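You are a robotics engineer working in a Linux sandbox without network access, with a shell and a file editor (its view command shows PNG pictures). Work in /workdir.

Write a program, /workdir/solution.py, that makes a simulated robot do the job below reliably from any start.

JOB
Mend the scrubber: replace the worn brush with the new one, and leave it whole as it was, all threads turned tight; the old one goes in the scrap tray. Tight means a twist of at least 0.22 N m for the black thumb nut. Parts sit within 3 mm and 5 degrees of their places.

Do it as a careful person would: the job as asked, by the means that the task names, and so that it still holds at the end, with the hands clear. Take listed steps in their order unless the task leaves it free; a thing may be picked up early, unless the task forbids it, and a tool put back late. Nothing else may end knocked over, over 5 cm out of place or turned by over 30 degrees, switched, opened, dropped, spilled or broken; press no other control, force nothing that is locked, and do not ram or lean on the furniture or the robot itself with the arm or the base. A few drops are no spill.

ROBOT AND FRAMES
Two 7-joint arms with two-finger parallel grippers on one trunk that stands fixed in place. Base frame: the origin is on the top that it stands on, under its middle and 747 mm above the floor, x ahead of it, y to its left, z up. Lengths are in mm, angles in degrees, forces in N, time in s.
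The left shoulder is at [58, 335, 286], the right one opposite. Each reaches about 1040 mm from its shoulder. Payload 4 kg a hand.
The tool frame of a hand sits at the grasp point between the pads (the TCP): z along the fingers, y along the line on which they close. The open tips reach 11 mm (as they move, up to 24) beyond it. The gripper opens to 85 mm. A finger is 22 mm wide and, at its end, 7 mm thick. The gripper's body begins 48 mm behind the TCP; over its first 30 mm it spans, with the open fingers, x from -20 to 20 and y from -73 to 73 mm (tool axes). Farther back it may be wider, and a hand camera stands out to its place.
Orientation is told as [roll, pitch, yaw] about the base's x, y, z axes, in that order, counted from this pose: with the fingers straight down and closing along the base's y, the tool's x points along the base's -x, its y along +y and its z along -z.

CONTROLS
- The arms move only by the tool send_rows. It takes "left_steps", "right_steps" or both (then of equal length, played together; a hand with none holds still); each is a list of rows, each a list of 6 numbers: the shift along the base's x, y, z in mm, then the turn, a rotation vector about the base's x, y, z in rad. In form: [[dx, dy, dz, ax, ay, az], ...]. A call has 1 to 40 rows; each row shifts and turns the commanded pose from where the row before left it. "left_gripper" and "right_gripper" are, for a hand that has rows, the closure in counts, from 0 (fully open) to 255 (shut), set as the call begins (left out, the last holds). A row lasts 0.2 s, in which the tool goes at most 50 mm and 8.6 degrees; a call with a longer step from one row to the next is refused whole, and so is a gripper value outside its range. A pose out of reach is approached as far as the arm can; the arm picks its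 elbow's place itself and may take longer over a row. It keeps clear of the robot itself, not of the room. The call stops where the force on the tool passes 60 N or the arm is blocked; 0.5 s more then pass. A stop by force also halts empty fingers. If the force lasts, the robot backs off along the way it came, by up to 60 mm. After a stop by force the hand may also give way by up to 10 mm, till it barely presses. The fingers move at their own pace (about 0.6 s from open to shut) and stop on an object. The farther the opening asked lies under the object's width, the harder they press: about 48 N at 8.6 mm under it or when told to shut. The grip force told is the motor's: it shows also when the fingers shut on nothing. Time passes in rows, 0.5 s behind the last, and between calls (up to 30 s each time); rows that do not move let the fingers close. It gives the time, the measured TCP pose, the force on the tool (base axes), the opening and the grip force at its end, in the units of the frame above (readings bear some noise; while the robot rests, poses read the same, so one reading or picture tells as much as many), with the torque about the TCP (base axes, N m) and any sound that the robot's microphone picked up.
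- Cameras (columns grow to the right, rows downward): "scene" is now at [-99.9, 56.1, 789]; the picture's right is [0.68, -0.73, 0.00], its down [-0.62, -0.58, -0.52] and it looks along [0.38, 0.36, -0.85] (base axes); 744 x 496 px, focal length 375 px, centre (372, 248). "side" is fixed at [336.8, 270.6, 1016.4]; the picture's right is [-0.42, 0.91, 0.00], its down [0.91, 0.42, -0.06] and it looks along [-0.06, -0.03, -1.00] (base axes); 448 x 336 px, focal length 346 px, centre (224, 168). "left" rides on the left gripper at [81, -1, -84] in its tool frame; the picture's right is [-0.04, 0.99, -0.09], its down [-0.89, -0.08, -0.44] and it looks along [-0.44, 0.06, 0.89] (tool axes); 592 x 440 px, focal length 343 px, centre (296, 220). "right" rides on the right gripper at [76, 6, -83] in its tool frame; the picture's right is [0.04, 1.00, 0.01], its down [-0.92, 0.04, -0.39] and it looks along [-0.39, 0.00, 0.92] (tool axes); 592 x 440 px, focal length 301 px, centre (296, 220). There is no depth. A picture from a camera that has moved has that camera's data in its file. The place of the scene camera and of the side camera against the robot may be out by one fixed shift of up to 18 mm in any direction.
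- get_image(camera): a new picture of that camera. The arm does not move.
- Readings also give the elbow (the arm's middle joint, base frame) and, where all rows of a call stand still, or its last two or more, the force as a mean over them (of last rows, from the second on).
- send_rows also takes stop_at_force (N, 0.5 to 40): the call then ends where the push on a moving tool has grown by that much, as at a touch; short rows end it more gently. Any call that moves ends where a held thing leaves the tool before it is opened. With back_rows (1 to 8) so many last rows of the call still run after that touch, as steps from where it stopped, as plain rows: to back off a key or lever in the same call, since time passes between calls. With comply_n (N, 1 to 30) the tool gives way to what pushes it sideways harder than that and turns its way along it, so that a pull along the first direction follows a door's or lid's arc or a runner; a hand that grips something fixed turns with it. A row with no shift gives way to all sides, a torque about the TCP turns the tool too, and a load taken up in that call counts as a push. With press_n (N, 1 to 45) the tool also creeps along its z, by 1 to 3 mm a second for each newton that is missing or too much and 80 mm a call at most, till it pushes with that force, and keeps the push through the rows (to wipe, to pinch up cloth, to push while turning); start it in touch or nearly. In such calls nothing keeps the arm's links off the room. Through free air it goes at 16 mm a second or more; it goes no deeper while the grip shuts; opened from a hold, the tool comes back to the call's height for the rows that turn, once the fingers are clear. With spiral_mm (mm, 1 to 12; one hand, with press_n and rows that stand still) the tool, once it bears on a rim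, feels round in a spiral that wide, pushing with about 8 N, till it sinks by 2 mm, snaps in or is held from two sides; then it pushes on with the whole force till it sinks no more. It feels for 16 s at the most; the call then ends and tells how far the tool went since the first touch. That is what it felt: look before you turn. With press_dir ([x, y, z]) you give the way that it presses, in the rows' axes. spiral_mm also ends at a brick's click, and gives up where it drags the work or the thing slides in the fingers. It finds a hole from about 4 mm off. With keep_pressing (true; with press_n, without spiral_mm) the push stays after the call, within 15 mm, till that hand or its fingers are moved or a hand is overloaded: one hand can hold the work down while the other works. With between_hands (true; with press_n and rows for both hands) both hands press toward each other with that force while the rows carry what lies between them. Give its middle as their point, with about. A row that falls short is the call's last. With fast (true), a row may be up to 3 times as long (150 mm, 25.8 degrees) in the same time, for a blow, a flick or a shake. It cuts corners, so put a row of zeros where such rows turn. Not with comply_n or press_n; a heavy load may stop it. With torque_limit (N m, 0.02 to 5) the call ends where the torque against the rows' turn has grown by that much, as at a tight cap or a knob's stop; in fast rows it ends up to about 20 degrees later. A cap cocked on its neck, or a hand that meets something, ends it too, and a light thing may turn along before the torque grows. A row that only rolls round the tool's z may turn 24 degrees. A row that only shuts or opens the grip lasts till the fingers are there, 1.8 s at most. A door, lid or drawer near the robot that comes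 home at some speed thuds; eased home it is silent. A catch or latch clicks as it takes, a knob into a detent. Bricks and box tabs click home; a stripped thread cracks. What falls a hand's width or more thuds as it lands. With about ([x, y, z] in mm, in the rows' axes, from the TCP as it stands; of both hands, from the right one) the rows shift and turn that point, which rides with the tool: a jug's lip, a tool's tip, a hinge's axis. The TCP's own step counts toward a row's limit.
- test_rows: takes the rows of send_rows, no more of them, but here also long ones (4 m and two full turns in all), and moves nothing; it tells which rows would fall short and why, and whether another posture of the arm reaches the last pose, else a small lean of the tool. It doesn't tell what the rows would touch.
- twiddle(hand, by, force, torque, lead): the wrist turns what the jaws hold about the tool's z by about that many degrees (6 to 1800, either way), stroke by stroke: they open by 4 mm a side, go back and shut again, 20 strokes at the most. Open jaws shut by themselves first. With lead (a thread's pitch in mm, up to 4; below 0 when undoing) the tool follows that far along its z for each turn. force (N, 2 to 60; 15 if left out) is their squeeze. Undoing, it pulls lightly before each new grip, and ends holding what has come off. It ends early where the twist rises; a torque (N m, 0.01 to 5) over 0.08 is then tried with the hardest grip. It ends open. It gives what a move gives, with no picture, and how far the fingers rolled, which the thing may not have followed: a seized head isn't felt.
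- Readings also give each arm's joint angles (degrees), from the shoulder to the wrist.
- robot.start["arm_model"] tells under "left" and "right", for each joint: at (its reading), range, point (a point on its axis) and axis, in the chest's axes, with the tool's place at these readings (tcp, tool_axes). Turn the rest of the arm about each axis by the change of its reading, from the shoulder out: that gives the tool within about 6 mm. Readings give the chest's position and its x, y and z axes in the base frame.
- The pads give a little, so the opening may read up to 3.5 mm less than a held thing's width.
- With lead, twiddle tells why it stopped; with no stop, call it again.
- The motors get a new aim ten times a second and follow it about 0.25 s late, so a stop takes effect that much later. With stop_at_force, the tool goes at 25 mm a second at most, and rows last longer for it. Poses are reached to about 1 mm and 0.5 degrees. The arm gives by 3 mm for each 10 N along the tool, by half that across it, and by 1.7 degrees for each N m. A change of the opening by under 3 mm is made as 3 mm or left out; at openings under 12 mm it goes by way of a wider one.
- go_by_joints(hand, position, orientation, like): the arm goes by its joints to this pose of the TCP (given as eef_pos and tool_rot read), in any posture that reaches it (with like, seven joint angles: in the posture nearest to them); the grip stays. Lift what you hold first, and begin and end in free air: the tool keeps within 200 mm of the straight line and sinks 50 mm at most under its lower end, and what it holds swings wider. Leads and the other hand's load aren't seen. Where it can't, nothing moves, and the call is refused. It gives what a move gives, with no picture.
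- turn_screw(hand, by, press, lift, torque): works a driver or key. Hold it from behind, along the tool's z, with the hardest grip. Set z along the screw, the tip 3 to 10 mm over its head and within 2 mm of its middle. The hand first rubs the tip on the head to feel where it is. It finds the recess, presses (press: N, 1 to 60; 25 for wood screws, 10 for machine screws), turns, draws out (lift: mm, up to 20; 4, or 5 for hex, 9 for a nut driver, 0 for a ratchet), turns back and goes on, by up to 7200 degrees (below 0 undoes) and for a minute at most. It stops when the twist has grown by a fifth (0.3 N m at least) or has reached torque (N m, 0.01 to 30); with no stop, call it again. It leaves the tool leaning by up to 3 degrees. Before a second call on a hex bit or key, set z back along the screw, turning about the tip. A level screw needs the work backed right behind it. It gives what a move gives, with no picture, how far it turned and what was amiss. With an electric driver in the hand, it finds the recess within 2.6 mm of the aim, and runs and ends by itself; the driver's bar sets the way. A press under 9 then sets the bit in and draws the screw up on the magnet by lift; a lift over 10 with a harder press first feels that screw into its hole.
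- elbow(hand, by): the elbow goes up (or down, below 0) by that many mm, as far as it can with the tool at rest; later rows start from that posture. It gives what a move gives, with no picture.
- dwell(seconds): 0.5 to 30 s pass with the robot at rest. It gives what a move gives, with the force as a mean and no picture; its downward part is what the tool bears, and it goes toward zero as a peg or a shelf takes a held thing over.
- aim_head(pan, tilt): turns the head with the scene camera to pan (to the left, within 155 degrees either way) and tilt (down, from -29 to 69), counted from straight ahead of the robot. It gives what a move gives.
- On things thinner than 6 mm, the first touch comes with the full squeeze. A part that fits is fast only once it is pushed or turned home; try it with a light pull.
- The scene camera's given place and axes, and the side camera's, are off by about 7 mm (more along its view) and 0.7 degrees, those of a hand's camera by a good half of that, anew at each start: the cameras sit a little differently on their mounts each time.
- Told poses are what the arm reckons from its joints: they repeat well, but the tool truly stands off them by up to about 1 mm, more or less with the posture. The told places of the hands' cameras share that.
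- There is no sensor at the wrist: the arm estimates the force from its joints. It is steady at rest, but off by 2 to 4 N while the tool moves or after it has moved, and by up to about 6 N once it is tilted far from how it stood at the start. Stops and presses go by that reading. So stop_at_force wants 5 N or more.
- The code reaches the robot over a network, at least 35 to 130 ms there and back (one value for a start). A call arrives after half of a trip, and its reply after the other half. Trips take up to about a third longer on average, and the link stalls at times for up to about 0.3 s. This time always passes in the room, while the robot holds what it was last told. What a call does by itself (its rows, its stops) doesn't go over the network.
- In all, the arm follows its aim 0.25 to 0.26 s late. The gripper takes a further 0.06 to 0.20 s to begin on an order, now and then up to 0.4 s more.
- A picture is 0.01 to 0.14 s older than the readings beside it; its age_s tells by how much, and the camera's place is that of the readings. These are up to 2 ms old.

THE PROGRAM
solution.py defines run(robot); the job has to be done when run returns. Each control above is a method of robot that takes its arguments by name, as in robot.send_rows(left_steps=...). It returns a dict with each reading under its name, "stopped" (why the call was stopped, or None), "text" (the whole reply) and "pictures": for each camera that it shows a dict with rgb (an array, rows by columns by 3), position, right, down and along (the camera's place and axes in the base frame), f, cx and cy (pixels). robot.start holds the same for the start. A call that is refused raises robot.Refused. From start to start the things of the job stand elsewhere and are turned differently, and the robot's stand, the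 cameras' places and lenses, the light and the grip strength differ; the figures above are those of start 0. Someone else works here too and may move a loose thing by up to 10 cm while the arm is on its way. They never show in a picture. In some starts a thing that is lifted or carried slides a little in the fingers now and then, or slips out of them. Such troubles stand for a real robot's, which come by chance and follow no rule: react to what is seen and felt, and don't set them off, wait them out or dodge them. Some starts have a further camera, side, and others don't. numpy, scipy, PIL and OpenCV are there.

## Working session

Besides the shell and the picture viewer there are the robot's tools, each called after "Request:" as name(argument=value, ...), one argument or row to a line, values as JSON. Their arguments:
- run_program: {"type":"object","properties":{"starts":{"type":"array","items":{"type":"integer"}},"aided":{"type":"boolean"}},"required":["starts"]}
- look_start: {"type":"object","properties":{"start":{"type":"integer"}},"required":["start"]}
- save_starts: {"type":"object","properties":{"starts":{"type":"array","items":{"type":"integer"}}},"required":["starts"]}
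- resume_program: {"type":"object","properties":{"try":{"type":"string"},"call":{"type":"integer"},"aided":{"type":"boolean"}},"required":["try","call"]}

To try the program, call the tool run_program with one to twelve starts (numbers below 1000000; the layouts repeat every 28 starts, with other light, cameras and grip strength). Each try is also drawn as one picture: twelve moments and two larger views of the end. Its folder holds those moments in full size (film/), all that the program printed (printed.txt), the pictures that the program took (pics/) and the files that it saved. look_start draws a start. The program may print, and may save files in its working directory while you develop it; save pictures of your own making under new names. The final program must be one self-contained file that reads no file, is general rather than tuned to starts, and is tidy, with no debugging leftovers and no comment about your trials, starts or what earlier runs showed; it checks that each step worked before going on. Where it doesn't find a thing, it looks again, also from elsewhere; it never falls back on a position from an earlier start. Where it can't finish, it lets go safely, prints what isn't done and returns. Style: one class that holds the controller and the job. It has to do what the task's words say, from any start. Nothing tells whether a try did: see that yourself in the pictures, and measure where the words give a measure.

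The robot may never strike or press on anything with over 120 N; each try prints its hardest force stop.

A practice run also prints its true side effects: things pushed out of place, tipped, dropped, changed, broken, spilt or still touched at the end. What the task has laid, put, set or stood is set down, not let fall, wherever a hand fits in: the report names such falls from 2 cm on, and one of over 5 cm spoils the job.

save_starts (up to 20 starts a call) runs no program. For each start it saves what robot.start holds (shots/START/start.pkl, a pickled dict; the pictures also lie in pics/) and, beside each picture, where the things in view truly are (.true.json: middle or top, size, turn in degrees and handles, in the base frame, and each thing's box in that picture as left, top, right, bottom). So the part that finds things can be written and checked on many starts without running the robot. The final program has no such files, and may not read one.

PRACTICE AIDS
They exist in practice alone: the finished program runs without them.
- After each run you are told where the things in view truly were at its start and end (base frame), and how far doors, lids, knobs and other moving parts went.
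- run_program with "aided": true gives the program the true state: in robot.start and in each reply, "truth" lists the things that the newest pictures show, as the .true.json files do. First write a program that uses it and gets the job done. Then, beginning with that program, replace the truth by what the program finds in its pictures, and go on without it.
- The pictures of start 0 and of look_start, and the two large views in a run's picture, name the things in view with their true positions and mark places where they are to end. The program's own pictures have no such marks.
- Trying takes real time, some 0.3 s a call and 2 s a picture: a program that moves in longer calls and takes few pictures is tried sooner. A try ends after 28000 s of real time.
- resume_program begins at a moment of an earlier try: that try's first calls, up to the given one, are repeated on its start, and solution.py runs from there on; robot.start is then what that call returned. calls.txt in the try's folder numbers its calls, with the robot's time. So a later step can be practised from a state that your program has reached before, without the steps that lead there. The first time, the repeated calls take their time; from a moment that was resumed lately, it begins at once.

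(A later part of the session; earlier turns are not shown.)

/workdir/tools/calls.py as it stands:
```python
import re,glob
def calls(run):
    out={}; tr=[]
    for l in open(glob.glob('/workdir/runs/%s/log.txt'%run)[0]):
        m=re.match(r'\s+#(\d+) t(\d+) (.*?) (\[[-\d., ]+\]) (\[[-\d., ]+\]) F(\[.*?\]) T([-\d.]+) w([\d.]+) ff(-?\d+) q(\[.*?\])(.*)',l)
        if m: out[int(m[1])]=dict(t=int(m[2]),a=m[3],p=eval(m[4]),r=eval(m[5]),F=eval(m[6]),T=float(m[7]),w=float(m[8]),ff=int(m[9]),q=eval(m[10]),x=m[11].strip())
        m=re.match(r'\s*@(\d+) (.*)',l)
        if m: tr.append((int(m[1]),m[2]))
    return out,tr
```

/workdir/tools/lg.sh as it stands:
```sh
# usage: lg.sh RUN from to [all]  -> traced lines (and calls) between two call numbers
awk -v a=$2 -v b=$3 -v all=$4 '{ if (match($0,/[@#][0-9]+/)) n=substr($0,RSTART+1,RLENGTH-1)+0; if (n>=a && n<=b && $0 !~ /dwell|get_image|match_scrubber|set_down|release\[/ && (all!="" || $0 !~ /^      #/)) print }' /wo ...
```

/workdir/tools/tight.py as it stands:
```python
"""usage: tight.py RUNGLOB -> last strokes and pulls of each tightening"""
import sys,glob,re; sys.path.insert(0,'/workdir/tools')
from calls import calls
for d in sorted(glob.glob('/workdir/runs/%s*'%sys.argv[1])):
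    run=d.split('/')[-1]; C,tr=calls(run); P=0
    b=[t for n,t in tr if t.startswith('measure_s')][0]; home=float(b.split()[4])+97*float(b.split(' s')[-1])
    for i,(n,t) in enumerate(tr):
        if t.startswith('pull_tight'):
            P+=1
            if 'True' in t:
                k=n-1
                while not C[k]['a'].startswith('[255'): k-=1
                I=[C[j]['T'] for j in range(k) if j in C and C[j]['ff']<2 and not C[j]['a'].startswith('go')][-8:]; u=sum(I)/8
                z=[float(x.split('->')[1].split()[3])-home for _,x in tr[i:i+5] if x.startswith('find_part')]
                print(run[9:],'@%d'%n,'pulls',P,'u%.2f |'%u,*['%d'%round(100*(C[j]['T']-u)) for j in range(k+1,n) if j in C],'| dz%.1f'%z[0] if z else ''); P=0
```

Request:
run_program(
  starts=[300,301,302,303,304,305,306,307,308,309,310,311],
)

```text
start 300: the program ran to its end; ended at 1135 s after 625 calls; force stops 0; side effects: none; picture: runs/025_start300/film.png
truly, at the start (base frame, mm): scrubber base middle [364.0, -642.0, 44.0], turned -42.0 degrees; new brush middle [538.0, -882.0, 35.0], turned -75.0 degrees; clamp bar middle [290.0, -575.0, 74.0], turned -42.0 degrees; side brush middle [427.0, -699.0, 38.0], turned 138.0 degrees; clamp bar middle [437.0, -708.0, 73.0], turned 138.0 degrees; black thumb nut middle [254.0, -615.0, 88.0], turned -42.0 degrees; black thumb nut middle [326.0, -535.0, 89.0], turned -111.0 degrees; black thumb nut middle [401.0, -748.0, 88.0], turned -42.0 degrees; black thumb nut middle [473.0, -669.0, 88.0], turned -42.0 degrees; worn brush middle [295.0, -580.0, 38.0], turned -42.0 degrees; scrub scrap top [192.0, -465.0, 1.0], turned -31.0 degrees; scrap tray middle [192.0, -465.0, 13.0], turned -31.0 degrees
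truly, at the end (base frame, mm): scrubber base middle [364.0, -642.0, 44.0], turned -42.0 degrees; new brush middle [300.0, -585.0, 38.0], turned -42.0 degrees; clamp bar middle [290.0, -576.0, 73.0], turned -42.0 degrees; side brush middle [427.0, -699.0, 38.0], turned 138.0 degrees; clamp bar middle [437.0, -708.0, 73.0], turned 138.0 degrees; black thumb nut middle [254.0, -616.0, 88.0], turned 63.0 degrees; black thumb nut middle [326.0, -536.0, 88.0], turned -118.0 degrees; black thumb nut middle [401.0, -748.0, 88.0], turned -62.0 degrees; black thumb nut middle [473.0, -668.0, 88.0], turned -69.0 degrees; worn brush middle [209.0, -475.0, 31.0], turned -19.0 degrees; scrub scrap top [192.0, -465.0, 1.0], turned -31.0 degrees; spares board middle [541.0, -898.0, 1.0], turned -40.0 degrees; boot scrubber leaflet middle [619.0, -462.0, 122.0], turned -31.0 degrees
The scrubber is mended.

start 301: the program ran to its end; ended at 1381 s after 790 calls; force stops 0; side effects: none; picture: runs/025_start301/film.png
truly, at the start (base frame, mm): scrubber base middle [485.0, -558.0, 42.0], turned -48.0 degrees; new brush middle [660.0, -758.0, 35.0], turned -170.0 degrees; clamp bar middle [422.0, -488.0, 71.0], turned -48.0 degrees; side brush middle [540.0, -618.0, 37.0], turned 132.0 degrees; clamp bar middle [549.0, -628.0, 71.0], turned 132.0 degrees; black thumb nut middle [384.0, -522.0, 87.0], turned 162.0 degrees; black thumb nut middle [460.0, -454.0, 85.0], turned -48.0 degrees; black thumb nut middle [511.0, -662.0, 85.0], turned -48.0 degrees; black thumb nut middle [587.0, -593.0, 85.0], turned -48.0 degrees; worn brush middle [426.0, -493.0, 37.0], turned -48.0 degrees; scrub scrap top [252.0, -365.0, 2.0], turned -48.0 degrees;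 boot scrubber leaflet middle [712.0, -375.0, 123.0], turned -30.0 degrees; scrap tray middle [252.0, -365.0, 13.0], turned -48.0 degrees
truly, at the end (base frame, mm): scrubber base middle [485.0, -557.0, 42.0], turned -48.0 degrees; new brush middle [431.0, -497.0, 37.0], turned -48.0 degrees; clamp bar middle [422.0, -487.0, 71.0], turned -48.0 degrees; side brush middle [540.0, -618.0, 37.0], turned 132.0 degrees; clamp bar middle [549.0, -627.0, 71.0], turned 132.0 degrees; black thumb nut middle [384.0, -522.0, 85.0], turned 72.0 degrees; black thumb nut middle [459.0, -453.0, 85.0], turned 177.0 degrees; black thumb nut middle [511.0, -662.0, 85.0], turned -67.0 degrees; black thumb nut middle [587.0, -593.0, 85.0], turned -68.0 degrees; worn brush middle [284.0, -376.0, 30.0], turned 132.0 degrees; scrub scrap top [252.0, -365.0, 2.0], turned -48.0 degrees; spares board middle [671.0, -776.0, 2.0], turned -27.0 degrees; boot scrubber leaflet middle [712.0, -375.0, 123.0], turned -30.0 degrees
Mishap: the fingers did not close on the thumb nut.
The scrubber is mended.

start 302: the program ran to its end; ended at 1323 s after 778 calls; force stops 0; side effects: none; picture: runs/025_start302/film.png
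truly, at the start (base frame, mm): scrubber base middle [537.0, -490.0, 38.0], turned -30.0 degrees; new brush middle [703.0, -693.0, 29.0], turned 166.0 degrees; clamp bar middle [448.0, -438.0, 70.0], turned -30.0 degrees; side brush middle [614.0, -534.0, 33.0], turned 150.0 degrees; clamp bar middle [627.0, -541.0, 70.0], turned 150.0 degrees; black thumb nut middle [420.0, -487.0, 87.0], turned -51.0 degrees; black thumb nut middle [476.0, -390.0, 85.0], turned -30.0 degrees; black thumb nut middle [599.0, -590.0, 85.0], turned -30.0 degrees; black thumb nut middle [655.0, -493.0, 85.0], turned -30.0 degrees; worn brush middle [454.0, -442.0, 33.0], turned -30.0 degrees; scrub scrap top [287.0, -342.0, -6.0], turned -39.0 degrees; boot scrubber leaflet middle [766.0, -256.0, 119.0], turned -33.0 degrees; scrap tray middle [287.0, -342.0, 6.0], turned -39.0 degrees
truly, at the end (base frame, mm): scrubber base middle [537.0, -490.0, 38.0], turned -30.0 degrees; new brush middle [460.0, -445.0, 33.0], turned -30.0 degrees; clamp bar middle [449.0, -437.0, 70.0], turned -30.0 degrees; side brush middle [614.0, -534.0, 33.0], turned 150.0 degrees; clamp bar middle [626.0, -541.0, 70.0], turned 150.0 degrees; black thumb nut middle [420.0, -486.0, 85.0], turned 0.0 degrees; black thumb nut middle [476.0, -389.0, 85.0], turned -2.0 degrees; black thumb nut middle [598.0, -590.0, 85.0], turned -52.0 degrees; black thumb nut middle [654.0, -493.0, 85.0], turned -56.0 degrees; worn brush middle [301.0, -353.0, 25.0], turned 141.0 degrees; scrub scrap top [287.0, -342.0, -6.0], turned -39.0 degrees; spares board middle [772.0, -700.0, -6.0], turned -64.0 degrees; boot scrubber leaflet middle [766.0, -256.0, 119.0], turned -33.0 degrees
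The scrubber is mended.

start 303: the program ran to its end; ended at 1331 s after 743 calls; force stops 0; side effects: none; picture: runs/025_start303/film.png
truly, at the start (base frame, mm): scrubber base middle [520.0, -480.0, 39.0], turned -65.0 degrees; new brush middle [750.0, -644.0, 31.0], turned -62.0 degrees; clamp bar middle [479.0, -395.0, 67.0], turned -65.0 degrees; side brush middle [555.0, -555.0, 34.0], turned 115.0 degrees; clamp bar middle [560.0, -566.0, 67.0], turned 115.0 degrees; black thumb nut middle [433.0, -416.0, 81.0], turned -65.0 degrees; black thumb nut middle [526.0, -373.0, 82.0], turned 86.0 degrees; black thumb nut middle [513.0, -588.0, 81.0], turned -65.0 degrees; black thumb nut middle [606.0, -544.0, 81.0], turned -65.0 degrees; worn brush middle [482.0, -401.0, 34.0], turned -65.0 degrees; scrub scrap top [313.0, -331.0, -2.0], turned -29.0 degrees; scrap tray middle [313.0, -331.0, 10.0], turned -29.0 degrees; spares board middle [728.0, -677.0, -1.0], turned -37.0 degrees; boot scrubber leaflet middle [694.0, -256.0, 117.0], turned -20.0 degrees
truly, at the end (base frame, mm): scrubber base middle [519.0, -480.0, 39.0], turned -65.0 degrees; new brush middle [484.0, -407.0, 34.0], turned -65.0 degrees; clamp bar middle [480.0, -395.0, 67.0], turned -64.0 degrees; side brush middle [554.0, -555.0, 34.0], turned 115.0 degrees; clamp bar middle [560.0, -566.0, 67.0], turned 115.0 degrees; black thumb nut middle [433.0, -417.0, 81.0], turned 51.0 degrees; black thumb nut middle [525.0, -373.0, 81.0], turned -11.0 degrees; black thumb nut middle [514.0, -588.0, 81.0], turned -81.0 degrees; black thumb nut middle [606.0, -544.0, 81.0], turned -85.0 degrees; worn brush middle [346.0, -329.0, 27.0], turned -29.0 degrees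; scrub scrap top [313.0, -331.0, -2.0], turned -29.0 degrees; spares board middle [727.0, -676.0, -1.0], turned -37.0 degrees; boot scrubber leaflet middle [694.0, -256.0, 117.0], turned -20.0 degrees; scrap tray middle [313.0, -331.0, 10.0], turned -29.0 degrees
Mishap: the fingers did not close on the thumb nut.
The scrubber is mended.

start 304: the program ran to its end; ended at 1203 s after 688 calls; force stops 0; side effects: none; picture: runs/025_start304/film.png
truly, at the start (base frame, mm): scrubber base middle [525.0, 483.0, 41.0], turned 48.0 degrees; new brush middle [676.0, 701.0, 32.0], turned -64.0 degrees; clamp bar middle [460.0, 411.0, 71.0], turned 48.0 degrees; side brush middle [582.0, 546.0, 36.0], turned -132.0 degrees; clamp bar middle [591.0, 556.0, 70.0], turned -132.0 degrees; black thumb nut middle [500.0, 375.0, 86.0], turned 54.0 degrees; black thumb nut middle [421.0, 446.0, 85.0], turned -104.0 degrees; black thumb nut middle [630.0, 521.0, 85.0], turned 48.0 degrees; black thumb nut middle [551.0, 592.0, 85.0], turned 48.0 degrees; worn brush middle [465.0, 416.0, 36.0], turned 48.0 degrees; scrub scrap top [323.0, 274.0, -1.0], turned 32.0 degrees; boot scrubber leaflet middle [317.0, 753.0, 119.0], turned 47.0 degrees; scrap tray middle [323.0, 274.0, 10.0], turned 32.0 degrees; spares board middle [679.0, 714.0, -1.0], turned 44.0 degrees
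truly, at the end (base frame, mm): scrubber base middle [525.0, 483.0, 41.0], turned 48.0 degrees; new brush middle [469.0, 421.0, 36.0], turned 48.0 degrees; clamp bar middle [460.0, 410.0, 70.0], turned 48.0 degrees; side brush middle [582.0, 546.0, 36.0], turned -132.0 degrees; clamp bar middle [590.0, 556.0, 70.0], turned -132.0 degrees; black thumb nut middle [499.0, 375.0, 85.0], turned 124.0 degrees; black thumb nut middle [420.0, 446.0, 85.0], turned 127.0 degrees; black thumb nut middle [630.0, 521.0, 85.0], turned 30.0 degrees; black thumb nut middle [551.0, 592.0, 85.0], turned 26.0 degrees; worn brush middle [341.0, 285.0, 29.0], turned 32.0 degrees; scrub scrap top [323.0, 274.0, -1.0], turned 32.0 degrees; spares board middle [679.0, 714.0, -1.0], turned 44.0 degrees; boot scrubber leaflet middle [317.0, 753.0, 119.0], turned 47.0 degrees
The scrubber is mended.

start 305: the program ran to its end; ended at 1218 s after 644 calls; force stops 0; side effects: none; picture: runs/025_start305/film.png
truly, at the start (base frame, mm): scrubber base middle [403.0, -476.0, 45.0], turned -70.0 degrees; new brush middle [608.0, -733.0, 36.0], turned 154.0 degrees; clamp bar middle [368.0, -380.0, 76.0], turned -70.0 degrees; side brush middle [433.0, -559.0, 40.0], turned 110.0 degrees; clamp bar middle [438.0, -572.0, 76.0], turned 110.0 degrees; black thumb nut middle [316.0, -399.0, 91.0], turned -70.0 degrees; black thumb nut middle [420.0, -361.0, 91.0], turned -70.0 degrees; black thumb nut middle [386.0, -591.0, 91.0], turned -70.0 degrees; black thumb nut middle [490.0, -554.0, 91.0], turned -70.0 degrees; worn brush middle [371.0, -387.0, 40.0], turned -70.0 degrees; scrub scrap top [269.0, -248.0, 1.0], turned -57.0 degrees
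truly, at the end (base frame, mm): scrubber base middle [403.0, -476.0, 45.0], turned -70.0 degrees; new brush middle [372.0, -393.0, 40.0], turned -71.0 degrees; clamp bar middle [369.0, -380.0, 76.0], turned -70.0 degrees; side brush middle [433.0, -559.0, 40.0], turned 110.0 degrees; clamp bar middle [438.0, -572.0, 76.0], turned 110.0 degrees; black thumb nut middle [316.0, -399.0, 91.0], turned 103.0 degrees; black thumb nut middle [420.0, -361.0, 91.0], turned 108.0 degrees; black thumb nut middle [386.0, -591.0, 91.0], turned -87.0 degrees; black thumb nut middle [490.0, -553.0, 91.0], turned -86.0 degrees; worn brush middle [271.0, -250.0, 32.0], turned -56.0 degrees; scrub scrap top [269.0, -248.0, 1.0], turned -57.0 degrees; spares board middle [597.0, -740.0, 1.0], turned -36.0 degrees
The scrubber is mended.

start 306: the program ran to its end; ended at 1110 s after 684 calls; force stops 0; side effects: none; picture: runs/025_start306/film.png
truly, at the start (base frame, mm): scrubber base middle [397.0, 335.0, 35.0], turned 89.0 degrees; new brush middle [543.0, 604.0, 27.0], turned -29.0 degrees; clamp bar middle [396.0, 245.0, 62.0], turned 89.0 degrees; side brush middle [398.0, 412.0, 30.0], turned -91.0 degrees; clamp bar middle [398.0, 424.0, 62.0], turned -91.0 degrees; black thumb nut middle [445.0, 245.0, 75.0], turned 89.0 degrees; black thumb nut middle [348.0, 246.0, 77.0], turned 4.0 degrees; black thumb nut middle [446.0, 424.0, 75.0], turned 89.0 degrees; black thumb nut middle [349.0, 425.0, 75.0], turned 89.0 degrees; worn brush middle [396.0, 252.0, 30.0], turned 89.0 degrees; scrub scrap top [203.0, 156.0, -4.0], turned 65.0 degrees; spares board middle [557.0, 610.0, -4.0], turned 54.0 degrees; boot scrubber leaflet middle [100.0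, 624.0, 117.0], turned 58.0 degrees; scrap tray middle [203.0, 156.0, 8.0], turned 65.0 degrees
truly, at the end (base frame, mm): scrubber base middle [397.0, 335.0, 35.0], turned 90.0 degrees; new brush middle [398.0, 257.0, 30.0], turned 89.0 degrees; clamp bar middle [397.0, 245.0, 62.0], turned 90.0 degrees; side brush middle [398.0, 412.0, 30.0], turned -90.0 degrees; clamp bar middle [398.0, 424.0, 62.0], turned -90.0 degrees; black thumb nut middle [445.0, 245.0, 75.0], turned 132.0 degrees; black thumb nut middle [348.0, 246.0, 75.0], turned 175.0 degrees; black thumb nut middle [446.0, 424.0, 75.0], turned 63.0 degrees; black thumb nut middle [350.0, 424.0, 75.0], turned 74.0 degrees; worn brush middle [204.0, 158.0, 23.0], turned 66.0 degrees; scrub scrap top [203.0, 156.0, -4.0], turned 65.0 degrees; spares board middle [557.0, 610.0, -4.0], turned 54.0 degrees
The scrubber is mended.

start 307: the program ran to its end; ended at 1242 s after 769 calls; force stops 0; side effects: none; picture: runs/025_start307/film.png
truly, at the start (base frame, mm): scrubber base middle [599.0, -548.0, 39.0], turned -17.0 degrees; new brush middle [813.0, -682.0, 32.0], turned -99.0 degrees; clamp bar middle [513.0, -521.0, 66.0], turned -17.0 degrees; side brush middle [672.0, -571.0, 35.0], turned 163.0 degrees; clamp bar middle [684.0, -575.0, 66.0], turned 163.0 degrees; black thumb nut middle [499.0, -567.0, 79.0], turned -17.0 degrees; black thumb nut middle [528.0, -475.0, 81.0], turned 116.0 degrees; black thumb nut middle [669.0, -621.0, 79.0], turned -17.0 degrees; black thumb nut middle [698.0, -529.0, 79.0], turned -17.0 degrees; worn brush middle [520.0, -523.0, 35.0], turned -17.0 degrees; scrub scrap top [376.0, -365.0, 1.0], turned -15.0 degrees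; scrap tray middle [376.0, -365.0, 14.0], turned -15.0 degrees; yellow t-shirt middle [187.0, 22.0, 23.0], its own corners (two of the hem, then the upper outer ends) [[203.0, 33.0, -1.0], [135.0, 34.0, -1.0], [93.0, 34.0, 3.0], [283.0, 41.0, -2.0]], the middle of its top edge [88.0, 81.0, -1.0], 24% lying open
truly, at the end (base frame, mm): scrubber base middle [596.0, -545.0, 39.0], turned -18.0 degrees; new brush middle [523.0, -521.0, 35.0], turned -18.0 degrees; clamp bar middle [512.0, -517.0, 66.0], turned -18.0 degrees; side brush middle [669.0, -569.0, 35.0], turned 162.0 degrees; clamp bar middle [681.0, -573.0, 66.0], turned 162.0 degrees; black thumb nut middle [496.0, -563.0, 79.0], turned 141.0 degrees; black thumb nut middle [526.0, -471.0, 79.0], turned 142.0 degrees; black thumb nut middle [666.0, -619.0, 79.0], turned -34.0 degrees; black thumb nut middle [696.0, -527.0, 79.0], turned -37.0 degrees; worn brush middle [378.0, -370.0, 28.0], turned -15.0 degrees; scrub scrap top [376.0, -365.0, 1.0], turned -15.0 degrees; spares board middle [865.0, -656.0, 1.0], turned -42.0 degrees
Mishap: the worn brush slipped out of the fingers.
Mishap: the clamp bar does not show between the fingers.
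The scrubber is mended.

start 308: the program ran to its end; ended at 1369 s after 807 calls; force stops 0; side effects: none; picture: runs/025_start308/film.png
truly, at the start (base frame, mm): scrubber base middle [289.0, 346.0, 36.0], turned 62.0 degrees; new brush middle [275.0, 683.0, 28.0], turned 101.0 degrees; clamp bar middle [247.0, 266.0, 63.0], turned 62.0 degrees; side brush middle [326.0, 415.0, 31.0], turned -118.0 degrees; clamp bar middle [332.0, 426.0, 63.0], turned -118.0 degrees; black thumb nut middle [290.0, 243.0, 78.0], turned -59.0 degrees; black thumb nut middle [203.0, 289.0, 77.0], turned 107.0 degrees; black thumb nut middle [376.0, 403.0, 76.0], turned 62.0 degrees; black thumb nut middle [289.0, 449.0, 76.0], turned 62.0 degrees; worn brush middle [250.0, 272.0, 31.0], turned 62.0 degrees; scrub scrap top [184.0, 132.0, -3.0], turned 62.0 degrees; scrap tray middle [184.0, 132.0, 10.0], turned 62.0 degrees; spares board middle [303.0, 664.0, -3.0], turned 53.0 degrees
truly, at the end (base frame, mm): scrubber base middle [286.0, 345.0, 36.0], turned 61.0 degrees; new brush middle [249.0, 277.0, 31.0], turned 61.0 degrees; clamp bar middle [243.0, 265.0, 63.0], turned 61.0 degrees; side brush middle [324.0, 414.0, 31.0], turned -119.0 degrees; clamp bar middle [330.0, 425.0, 63.0], turned -119.0 degrees; black thumb nut middle [286.0, 242.0, 76.0], turned -179.0 degrees; black thumb nut middle [199.0, 289.0, 76.0], turned 139.0 degrees; black thumb nut middle [373.0, 401.0, 76.0], turned 41.0 degrees; black thumb nut middle [287.0, 449.0, 76.0], turned 40.0 degrees; worn brush middle [185.0, 133.0, 25.0], turned 62.0 degrees; scrub scrap top [184.0, 133.0, -3.0], turned 62.0 degrees; spares board middle [303.0, 664.0, -3.0], turned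 53.0 degrees; scrap tray middle [184.0, 133.0, 10.0], turned 62.0 degrees
Mishap: the clamp bar slipped out of the fingers.
The scrubber is mended.

start 309: the program ran to its end; ended at 1220 s after 774 calls; force stops 0; side effects: none; picture: runs/025_start309/film.png
truly, at the start (base frame, mm): scrubber base middle [590.0, -392.0, 34.0], turned -59.0 degrees; new brush middle [754.0, -635.0, 28.0], turned -54.0 degrees; clamp bar middle [543.0, -312.0, 62.0], turned -59.0 degrees; side brush middle [631.0, -460.0, 30.0], turned 121.0 degrees; clamp bar middle [638.0, -471.0, 62.0], turned 121.0 degrees; black thumb nut middle [500.0, -338.0, 76.0], turned -59.0 degrees; black thumb nut middle [586.0, -287.0, 77.0], turned -127.0 degrees; black thumb nut middle [595.0, -497.0, 76.0], turned -59.0 degrees; black thumb nut middle [681.0, -446.0, 76.0], turned -59.0 degrees; worn brush middle [547.0, -318.0, 30.0], turned -59.0 degrees; scrub scrap top [330.0, -299.0, -5.0], turned -38.0 degrees; boot scrubber leaflet middle [735.0, -201.0, 119.0], turned -36.0 degrees; scrap tray middle [330.0, -299.0, 7.0], turned -38.0 degrees
truly, at the end (base frame, mm): scrubber base middle [590.0, -392.0, 34.0], turned -59.0 degrees; new brush middle [550.0, -323.0, 30.0], turned -59.0 degrees; clamp bar middle [544.0, -313.0, 62.0], turned -59.0 degrees; side brush middle [631.0, -461.0, 30.0], turned 121.0 degrees; clamp bar middle [638.0, -471.0, 62.0], turned 121.0 degrees; black thumb nut middle [500.0, -338.0, 76.0], turned -67.0 degrees; black thumb nut middle [586.0, -287.0, 76.0], turned -12.0 degrees; black thumb nut middle [595.0, -497.0, 76.0], turned -74.0 degrees; black thumb nut middle [681.0, -446.0, 76.0], turned -77.0 degrees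; worn brush middle [351.0, -295.0, 23.0], turned -38.0 degrees; scrub scrap top [330.0, -299.0, -5.0], turned -38.0 degrees; boot scrubber leaflet middle [735.0, -201.0, 119.0], turned -36.0 degrees; spares board middle [776.0, -669.0, -5.0], turned -50.0 degrees; scrap tray middle [330.0, -299.0, 7.0], turned -38.0 degrees
The scrubber is mended.

start 310: the program ran to its end; ended at 1226 s after 744 calls; force stops 0; side effects: none; picture: runs/025_start310/film.png
truly, at the start (base frame, mm): scrubber base middle [528.0, -471.0, 44.0], turned 6.0 degrees; new brush middle [830.0, -595.0, 35.0], turned 24.0 degrees; clamp bar middle [427.0, -481.0, 75.0], turned 6.0 degrees; side brush middle [616.0, -461.0, 39.0], turned -174.0 degrees; clamp bar middle [630.0, -460.0, 75.0], turned -174.0 degrees; black thumb nut middle [433.0, -536.0, 90.0], turned 6.0 degrees; black thumb nut middle [421.0, -426.0, 90.0], turned 6.0 degrees; black thumb nut middle [635.0, -515.0, 90.0], turned 6.0 degrees; black thumb nut middle [624.0, -405.0, 90.0], turned 6.0 degrees; worn brush middle [435.0, -480.0, 39.0], turned 6.0 degrees; scrub scrap top [310.0, -259.0, 1.0], turned -39.0 degrees; scrap tray middle [310.0, -259.0, 14.0], turned -39.0 degrees; boot scrubber leaflet middle [737.0, -164.0, 124.0], turned -24.0 degrees
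truly, at the end (base frame, mm): scrubber base middle [528.0, -470.0, 44.0], turned 6.0 degrees; new brush middle [441.0, -480.0, 39.0], turned 5.0 degrees; clamp bar middle [427.0, -481.0, 75.0], turned 6.0 degrees; side brush middle [616.0, -461.0, 39.0], turned -174.0 degrees; clamp bar middle [629.0, -460.0, 75.0], turned -174.0 degrees; black thumb nut middle [432.0, -535.0, 90.0], turned 58.0 degrees; black thumb nut middle [421.0, -426.0, 90.0], turned 15.0 degrees; black thumb nut middle [635.0, -515.0, 90.0], turned -10.0 degrees; black thumb nut middle [624.0, -405.0, 90.0], turned -12.0 degrees; worn brush middle [324.0, -245.0, 32.0], turned 141.0 degrees; scrub scrap top [310.0, -259.0, 1.0], turned -39.0 degrees; spares board middle [808.0, -627.0, 1.0], turned -52.0 degrees; boot scrubber leaflet middle [737.0, -164.0, 124.0], turned -24.0 degrees
The scrubber is mended.

start 311: the program ran to its end; ended at 1602 s after 882 calls; force stops 0; side effects: none; picture: runs/025_start311/film.png
truly, at the start (base frame, mm): scrubber base middle [413.0, -565.0, 48.0], turned -16.0 degrees; new brush middle [672.0, -774.0, 39.0], turned -21.0 degrees; clamp bar middle [313.0, -537.0, 79.0], turned -16.0 degrees; side brush middle [499.0, -590.0, 42.0], turned 164.0 degrees; clamp bar middle [513.0, -594.0, 79.0], turned 164.0 degrees; black thumb nut middle [297.0, -591.0, 95.0], turned 89.0 degrees; black thumb nut middle [328.0, -483.0, 97.0], turned -81.0 degrees; black thumb nut middle [497.0, -648.0, 94.0], turned -16.0 degrees; black thumb nut middle [528.0, -540.0, 94.0], turned -16.0 degrees; worn brush middle [320.0, -539.0, 43.0], turned -16.0 degrees; scrub scrap top [227.0, -388.0, 3.0], turned -49.0 degrees; boot scrubber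 leaflet middle [655.0, -337.0, 128.0], turned -43.0 degrees; scrap tray middle [227.0, -388.0, 15.0], turned -49.0 degrees; spares board middle [635.0, -783.0, 3.0], turned -42.0 degrees
truly, at the end (base frame, mm): scrubber base middle [412.0, -565.0, 48.0], turned -16.0 degrees; new brush middle [326.0, -541.0, 42.0], turned -16.0 degrees; clamp bar middle [313.0, -537.0, 79.0], turned -16.0 degrees; side brush middle [499.0, -590.0, 42.0], turned 164.0 degrees; clamp bar middle [512.0, -594.0, 79.0], turned 164.0 degrees; black thumb nut middle [297.0, -591.0, 94.0], turned 101.0 degrees; black thumb nut middle [328.0, -483.0, 94.0], turned 107.0 degrees; black thumb nut middle [497.0, -648.0, 94.0], turned -37.0 degrees; black thumb nut middle [527.0, -540.0, 94.0], turned -31.0 degrees; worn brush middle [226.0, -408.0, 35.0], turned 118.0 degrees; scrub scrap top [227.0, -388.0, 3.0], turned -49.0 degrees; spares board middle [636.0, -783.0, 3.0], turned -42.0 degrees; boot scrubber leaflet middle [655.0, -337.0, 128.0], turned -43.0 degrees
Mishap: the fingers did not close on the new brush.
Mishap: the new brush did not go onto the studs.
Mishap: the thumb nut does not sit in the fingers as it should.
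The scrubber is mended.
```

```bash
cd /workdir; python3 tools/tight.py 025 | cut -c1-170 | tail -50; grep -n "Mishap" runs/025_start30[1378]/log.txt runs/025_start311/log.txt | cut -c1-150
```

```text
300 @454 pulls 1 u-0.06 | 20 -9 -23 38 25 | dz-0.7
300 @572 pulls 1 u-0.02 | 29 -19 44 50 | dz0.8
300 @605 pulls 1 u-0.01 | 60 45 
300 @623 pulls 1 u0.00 | -26 42 -39 
301 @589 pulls 1 u0.09 | 7 38 44 15 | dz-1.5
301 @731 pulls 1 u0.10 | 45 12 | dz-0.5
301 @770 pulls 1 u0.17 | 34 17 23 24 35 50 
301 @788 pulls 1 u0.08 | 31 52 35 
302 @536 pulls 2 u-0.02 | 62 48 | dz-0.4
302 @717 pulls 1 u-0.11 | 8 40 45 | dz0.1
302 @757 pulls 1 u-0.03 | 0 37 17 -10 72 -7 
302 @776 pulls 1 u-0.04 | -2 4 -46 44 
303 @543 pulls 1 u-0.04 | 36 29 10 | dz-0.8
303 @688 pulls 1 u-0.03 | 54 31 | dz-0.5
303 @724 pulls 1 u0.01 | -16 32 49 63 
303 @741 pulls 1 u0.02 | -3 38 50 
304 @514 pulls 2 u0.12 | -1 27 20 20 45 3 | dz-0.5
304 @635 pulls 1 u0.10 | 52 32 | dz-0.8
304 @669 pulls 1 u0.05 | 33 10 52 31 
304 @686 pulls 1 u0.07 | 61 49 
305 @467 pulls 1 u-0.06 | 28 34 15 | dz-0.6
305 @584 pulls 1 u-0.03 | 46 48 | dz-0.5
305 @618 pulls 1 u-0.04 | 21 58 63 
305 @642 pulls 1 u-0.04 | 14 4 24 15 19 32 25 53 21 
306 @455 pulls 1 u-0.07 | 27 31 25 1 | dz-1.1
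306 @622 pulls 1 u-0.13 | -1 43 33 | dz-1.1
306 @657 pulls 1 u-0.16 | 19 23 42 37 
306 @682 pulls 1 u-0.14 | -1 17 21 4 9 10 3 18 62 6 
307 @547 pulls 1 u-0.05 | -16 -15 -14 33 16 4 38 37 | dz-1.0
307 @709 pulls 1 u-0.04 | 26 18 51 40 | dz0.2
307 @748 pulls 1 u-0.07 | -9 26 19 19 49 30 
307 @767 pulls 1 u-0.04 | 38 23 
308 @607 pulls 1 u0.08 | -2 30 43 44 | dz0.1
308 @745 pulls 1 u0.05 | 31 33 15 | dz-0.1
308 @785 pulls 1 u0.09 | 14 -10 4 23 27 18 26 24 36 41 
308 @805 pulls 1 u0.04 | 9 35 55 9 
309 @554 pulls 1 u0.03 | 24 40 25 | dz-0.6
309 @717 pulls 1 u0.03 | 17 42 49 | dz0.5
309 @754 pulls 1 u0.01 | 12 -4 48 52 
309 @772 pulls 1 u-0.01 | 11 44 -5 
310 @503 pulls 1 u-0.14 | -14 -5 23 6 11 46 55 | dz-0.5
310 @688 pulls 1 u-0.11 | 38 -2 46 11 | dz-0.3
310 @723 pulls 1 u-0.13 | -6 53 -15 
310 @742 pulls 1 u-0.12 | 20 -8 44 50 
311 @631 pulls 1 u-0.10 | -4 11 0 19 39 -1 | dz-0.7
311 @825 pulls 1 u-0.11 | 5 20 19 21 36 15 19 37 12 | dz-1.3
311 @862 pulls 1 u-0.13 | 12 -9 40 -11 
311 @880 pulls 1 u-0.13 | 23 38 21 
runs/025_start301/log.txt:491:@403 Mishap: the fingers did not close on the thumb nut.
runs/025_start303/log.txt:683:@572 Mishap: the fingers did not close on the thumb nut.
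runs/025_start307/log.txt:311:@259 Mishap: the worn brush slipped out of the fingers.
runs/025_start307/log.txt:436:@357 Mishap: the clamp bar does not show between the fingers.
runs/025_start308/log.txt:336:@284 Mishap: the clamp bar slipped out of the fingers.
runs/025_start311/log.txt:473:@389 Mishap: the fingers did not close on the new brush.
runs/025_start311/log.txt:540:@443 Mishap: the new brush did not go onto the studs.
runs/025_start311/log.txt:810:@668 Mishap: the thumb nut does not sit in the fingers as it should.
```

```bash
cd /workdir && W=170 sh tools/lg.sh 025_start311 380 446 1 | cut -c1-190 | sed 's/ q\[[^]]*\]//; s/ T[-0-9.]* / /' | grep -v go_by_joints; python3 tools/replay.py 025_start311 5 350 380-446
```

```text
@381 track_scrubber[] ->  base<413.2 -565.4 -1.4 y-105.8> s1.0805
#384 t715 [15.0,0,4] [673.4,-568.8,128.9] [0.0,0.3,139.6] F[-0.7,-0.7,0.6] w85.1 ff0 
@386 see_part[new brush<664.4 -579.8 61.5 y-40.4>,8] -> True new brush<664.3 -579.7 61.4 y-40.3>
#387 t718 [15.0,20,9] [673.1,-568.8,90.0] [0.0,0.3,139.6] F[-0.9,-0.1,-0.4] w78.4 ff0 
#388 t721 [6.0,11] [673.4,-569.0,58.5] [0.0,0.3,139.6] F[-1.1,-0.5,0.6] w78.4 ff0 
#389 t723 [255,1] [673.3,-569.4,59.0] [0.0,0.3,139.6] F[-0.7,-0.6,3.1] w28.1 ff89 
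@389 Mishap: the fingers did not close on the new brush.
#390 t724 [129,1] [672.8,-569.0,57.4] [0.0,0.2,139.6] F[0.1,-0.5,0.0] w42.2 ff0 
#391 t726 [4] [673.3,-568.3,144.5] [0.0,0.3,139.6] F[-1.5,-0.3,1.3] w42.2 ff0 
@391 let_go[] ->  
#392 t726 [2] [673.6,-568.8,149.2] [0.0,0.3,139.6] F[-0.7,0.9,-0.2] w42.2 ff0 
#395 t736 [0,2] [495.3,-635.5,172.7] [-0.2,15.2,-120.0] F[0.4,0.0,0.6] w85.1 ff0 
@397 track_scrubber[] ->  base<413.2 -565.4 -1.4 y-105.8> s1.0805
#400 t747 [15.0,0,4] [673.7,-569.1,128.2] [0.1,-0.1,139.4] F[-0.5,-0.8,0.9] w85.1 ff0 
@402 see_part[new brush<664.3 -579.7 61.4 y-40.3>,8] -> False new brush<664.3 -579.7 61.4 y-40.3>
#403 t749 [2] [673.9,-569.1,139.7] [0.0,0.1,139.4] F[0.1,-0.6,0.0] w85.1 ff0 
@413 find_part[new brush<664.3 -579.7 61.4 y-40.3>,[ 664.28 -579.65   61.43]] ->  new brush<737.5 -623.6 60.8 y-40.2>
#416 t765 [15.0,0,4] [737.1,-604.7,126.4] [-0.2,8.0,139.8] F[1.0,0.8,0.1] w85.1 ff0 
@418 see_part[new brush<737.5 -623.6 60.8 y-40.2>,8] -> True new brush<737.4 -623.5 61.2 y-40.3>
#419 t768 [15.0,20,9] [740.4,-608.0,89.7] [0.3,8.1,139.8] F[0.4,0.5,-0.9] w78.4 ff0 
#420 t771 [6.0,11] [744.5,-611.2,57.8] [0.3,8.1,139.8] F[-1.0,-0.5,0.6] w78.4 ff0 
#421 t773 [255,1] [744.6,-611.3,57.5] [0.3,8.2,139.8] F[0.2,-0.5,1.7] w55.9 ff88 
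@423 see_held[] -> True moved<0.6 -0.3 0.0 y0.0>
#424 t775 [2] [744.1,-611.1,77.7] [0.3,8.0,139.8] F[-0.1,-2.0,-2.9] w55.9 ff88 
@424 pick[new brush<664.3 -579.7 61.4 y-40.3>,.] ->  new brush<737.4 -623.5 61.2 y-40.3> grasp<-2.9 14.3 -3.7 y0.0 t8.0>
#425 t777 [6] [733.8,-607.8,187.5] [0.3,8.0,139.8] F[0.3,-0.6,-1.3] w55.9 ff87 
#430 t787 [15.0,7] [327.9,-538.8,160.8] [0.1,7.7,74.2] F[0.3,2.1,-1.9] w55.9 ff88 
@432 see_held[] -> True moved<0.2 0.6 0.0 y0.0>
#433 t789 [2] [326.7,-537.9,160.9] [-0.4,7.8,74.1] F[0.7,1.2,-1.8] w55.9 ff88 
#434 t797 [6.0,40] [326.8,-538.4,101.4] [-0.4,7.8,74.1] F[-0.1,0.3,-1.9] w55.9 ff88 
#435 t802 [6.0,26] [327.2,-538.4,75.7] [-0.2,8.3,74.1] F[-1.0,-1.2,-2.6] w55.9 ff88 ['row 21']
#436 t803 [6.0,9] [327.3,-538.5,75.7] [-0.2,8.3,74.1] F[-1.9,-1.8,-3.1] w55.9 ff88 ['row 4']
#437 t805 [12,14] [326.8,-538.8,75.6] [-0.1,8.3,74.0] F[-1.9,-0.3,-3.0] w55.9 ff88 ['row 5']
@437 offer[<313.3 -537.1 73.2 y-105.9>] -> 6.16 
#438 t822 [8,3,[0,0,-1],3] [327.2,-539.0,74.5] [0.1,8.1,73.0] F[0.7,-1.1,1.5] w56.2 ff88 ['the right tool went since the first touch: [-0.
#439 t823 [10,8] [327.0,-538.6,74.5] [0.1,7.9,73.3] F[2.3,0.0,-3.5] w56.2 ff88 ['row 3']
@439 grope[<313.3 -537.1 73.2 y-105.9>] ->  
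#440 t840 [8,3,[0,0,-1],3] [328.2,-538.4,73.6] [-0.2,8.1,74.3] F[-2.5,0.5,6.6] w55.9 ff88 ['the right tool went since the first touch: [1
#441 t842 [10,7] [328.3,-538.3,73.5] [-0.2,8.2,74.2] F[-0.6,-0.7,-2.2] w55.9 ff87 ['row 3']
@441 grope[<313.3 -537.1 73.2 y-105.9>] ->  
#442 t858 [8,3,[0,0,-1],3] [327.8,-538.0,72.5] [0.8,7.8,74.9] F[-5.2,1.4,6.8] w55.9 ff88 ['the right tool went since the first touch: [-0.
#443 t860 [10,7] [327.7,-538.0,72.5] [0.8,7.9,75.0] F[0.9,-0.5,-1.3] w55.9 ff88 ['row 4']
@443 grope[<313.3 -537.1 73.2 y-105.9>] ->  
@443 Mishap: the new brush did not go onto the studs.
#444 t865 [12,23] [327.4,-538.2,162.7] [0.8,7.9,75.0] F[-1.1,0.5,-2.3] w55.9 ff88 
@444 best_place[new brush<737.4 -623.5 61.2 y-40.3>,.,<-3.1 13.7 -3.7 y0.0 t8.0>] -> <663.7 -579.1 61.3 y-40.0> 
#445 t866 [3] [327.9,-537.6,187.4] [0.8,7.9,75.0] F[-0.9,0.4,-2.9] w55.9 ff88 
```

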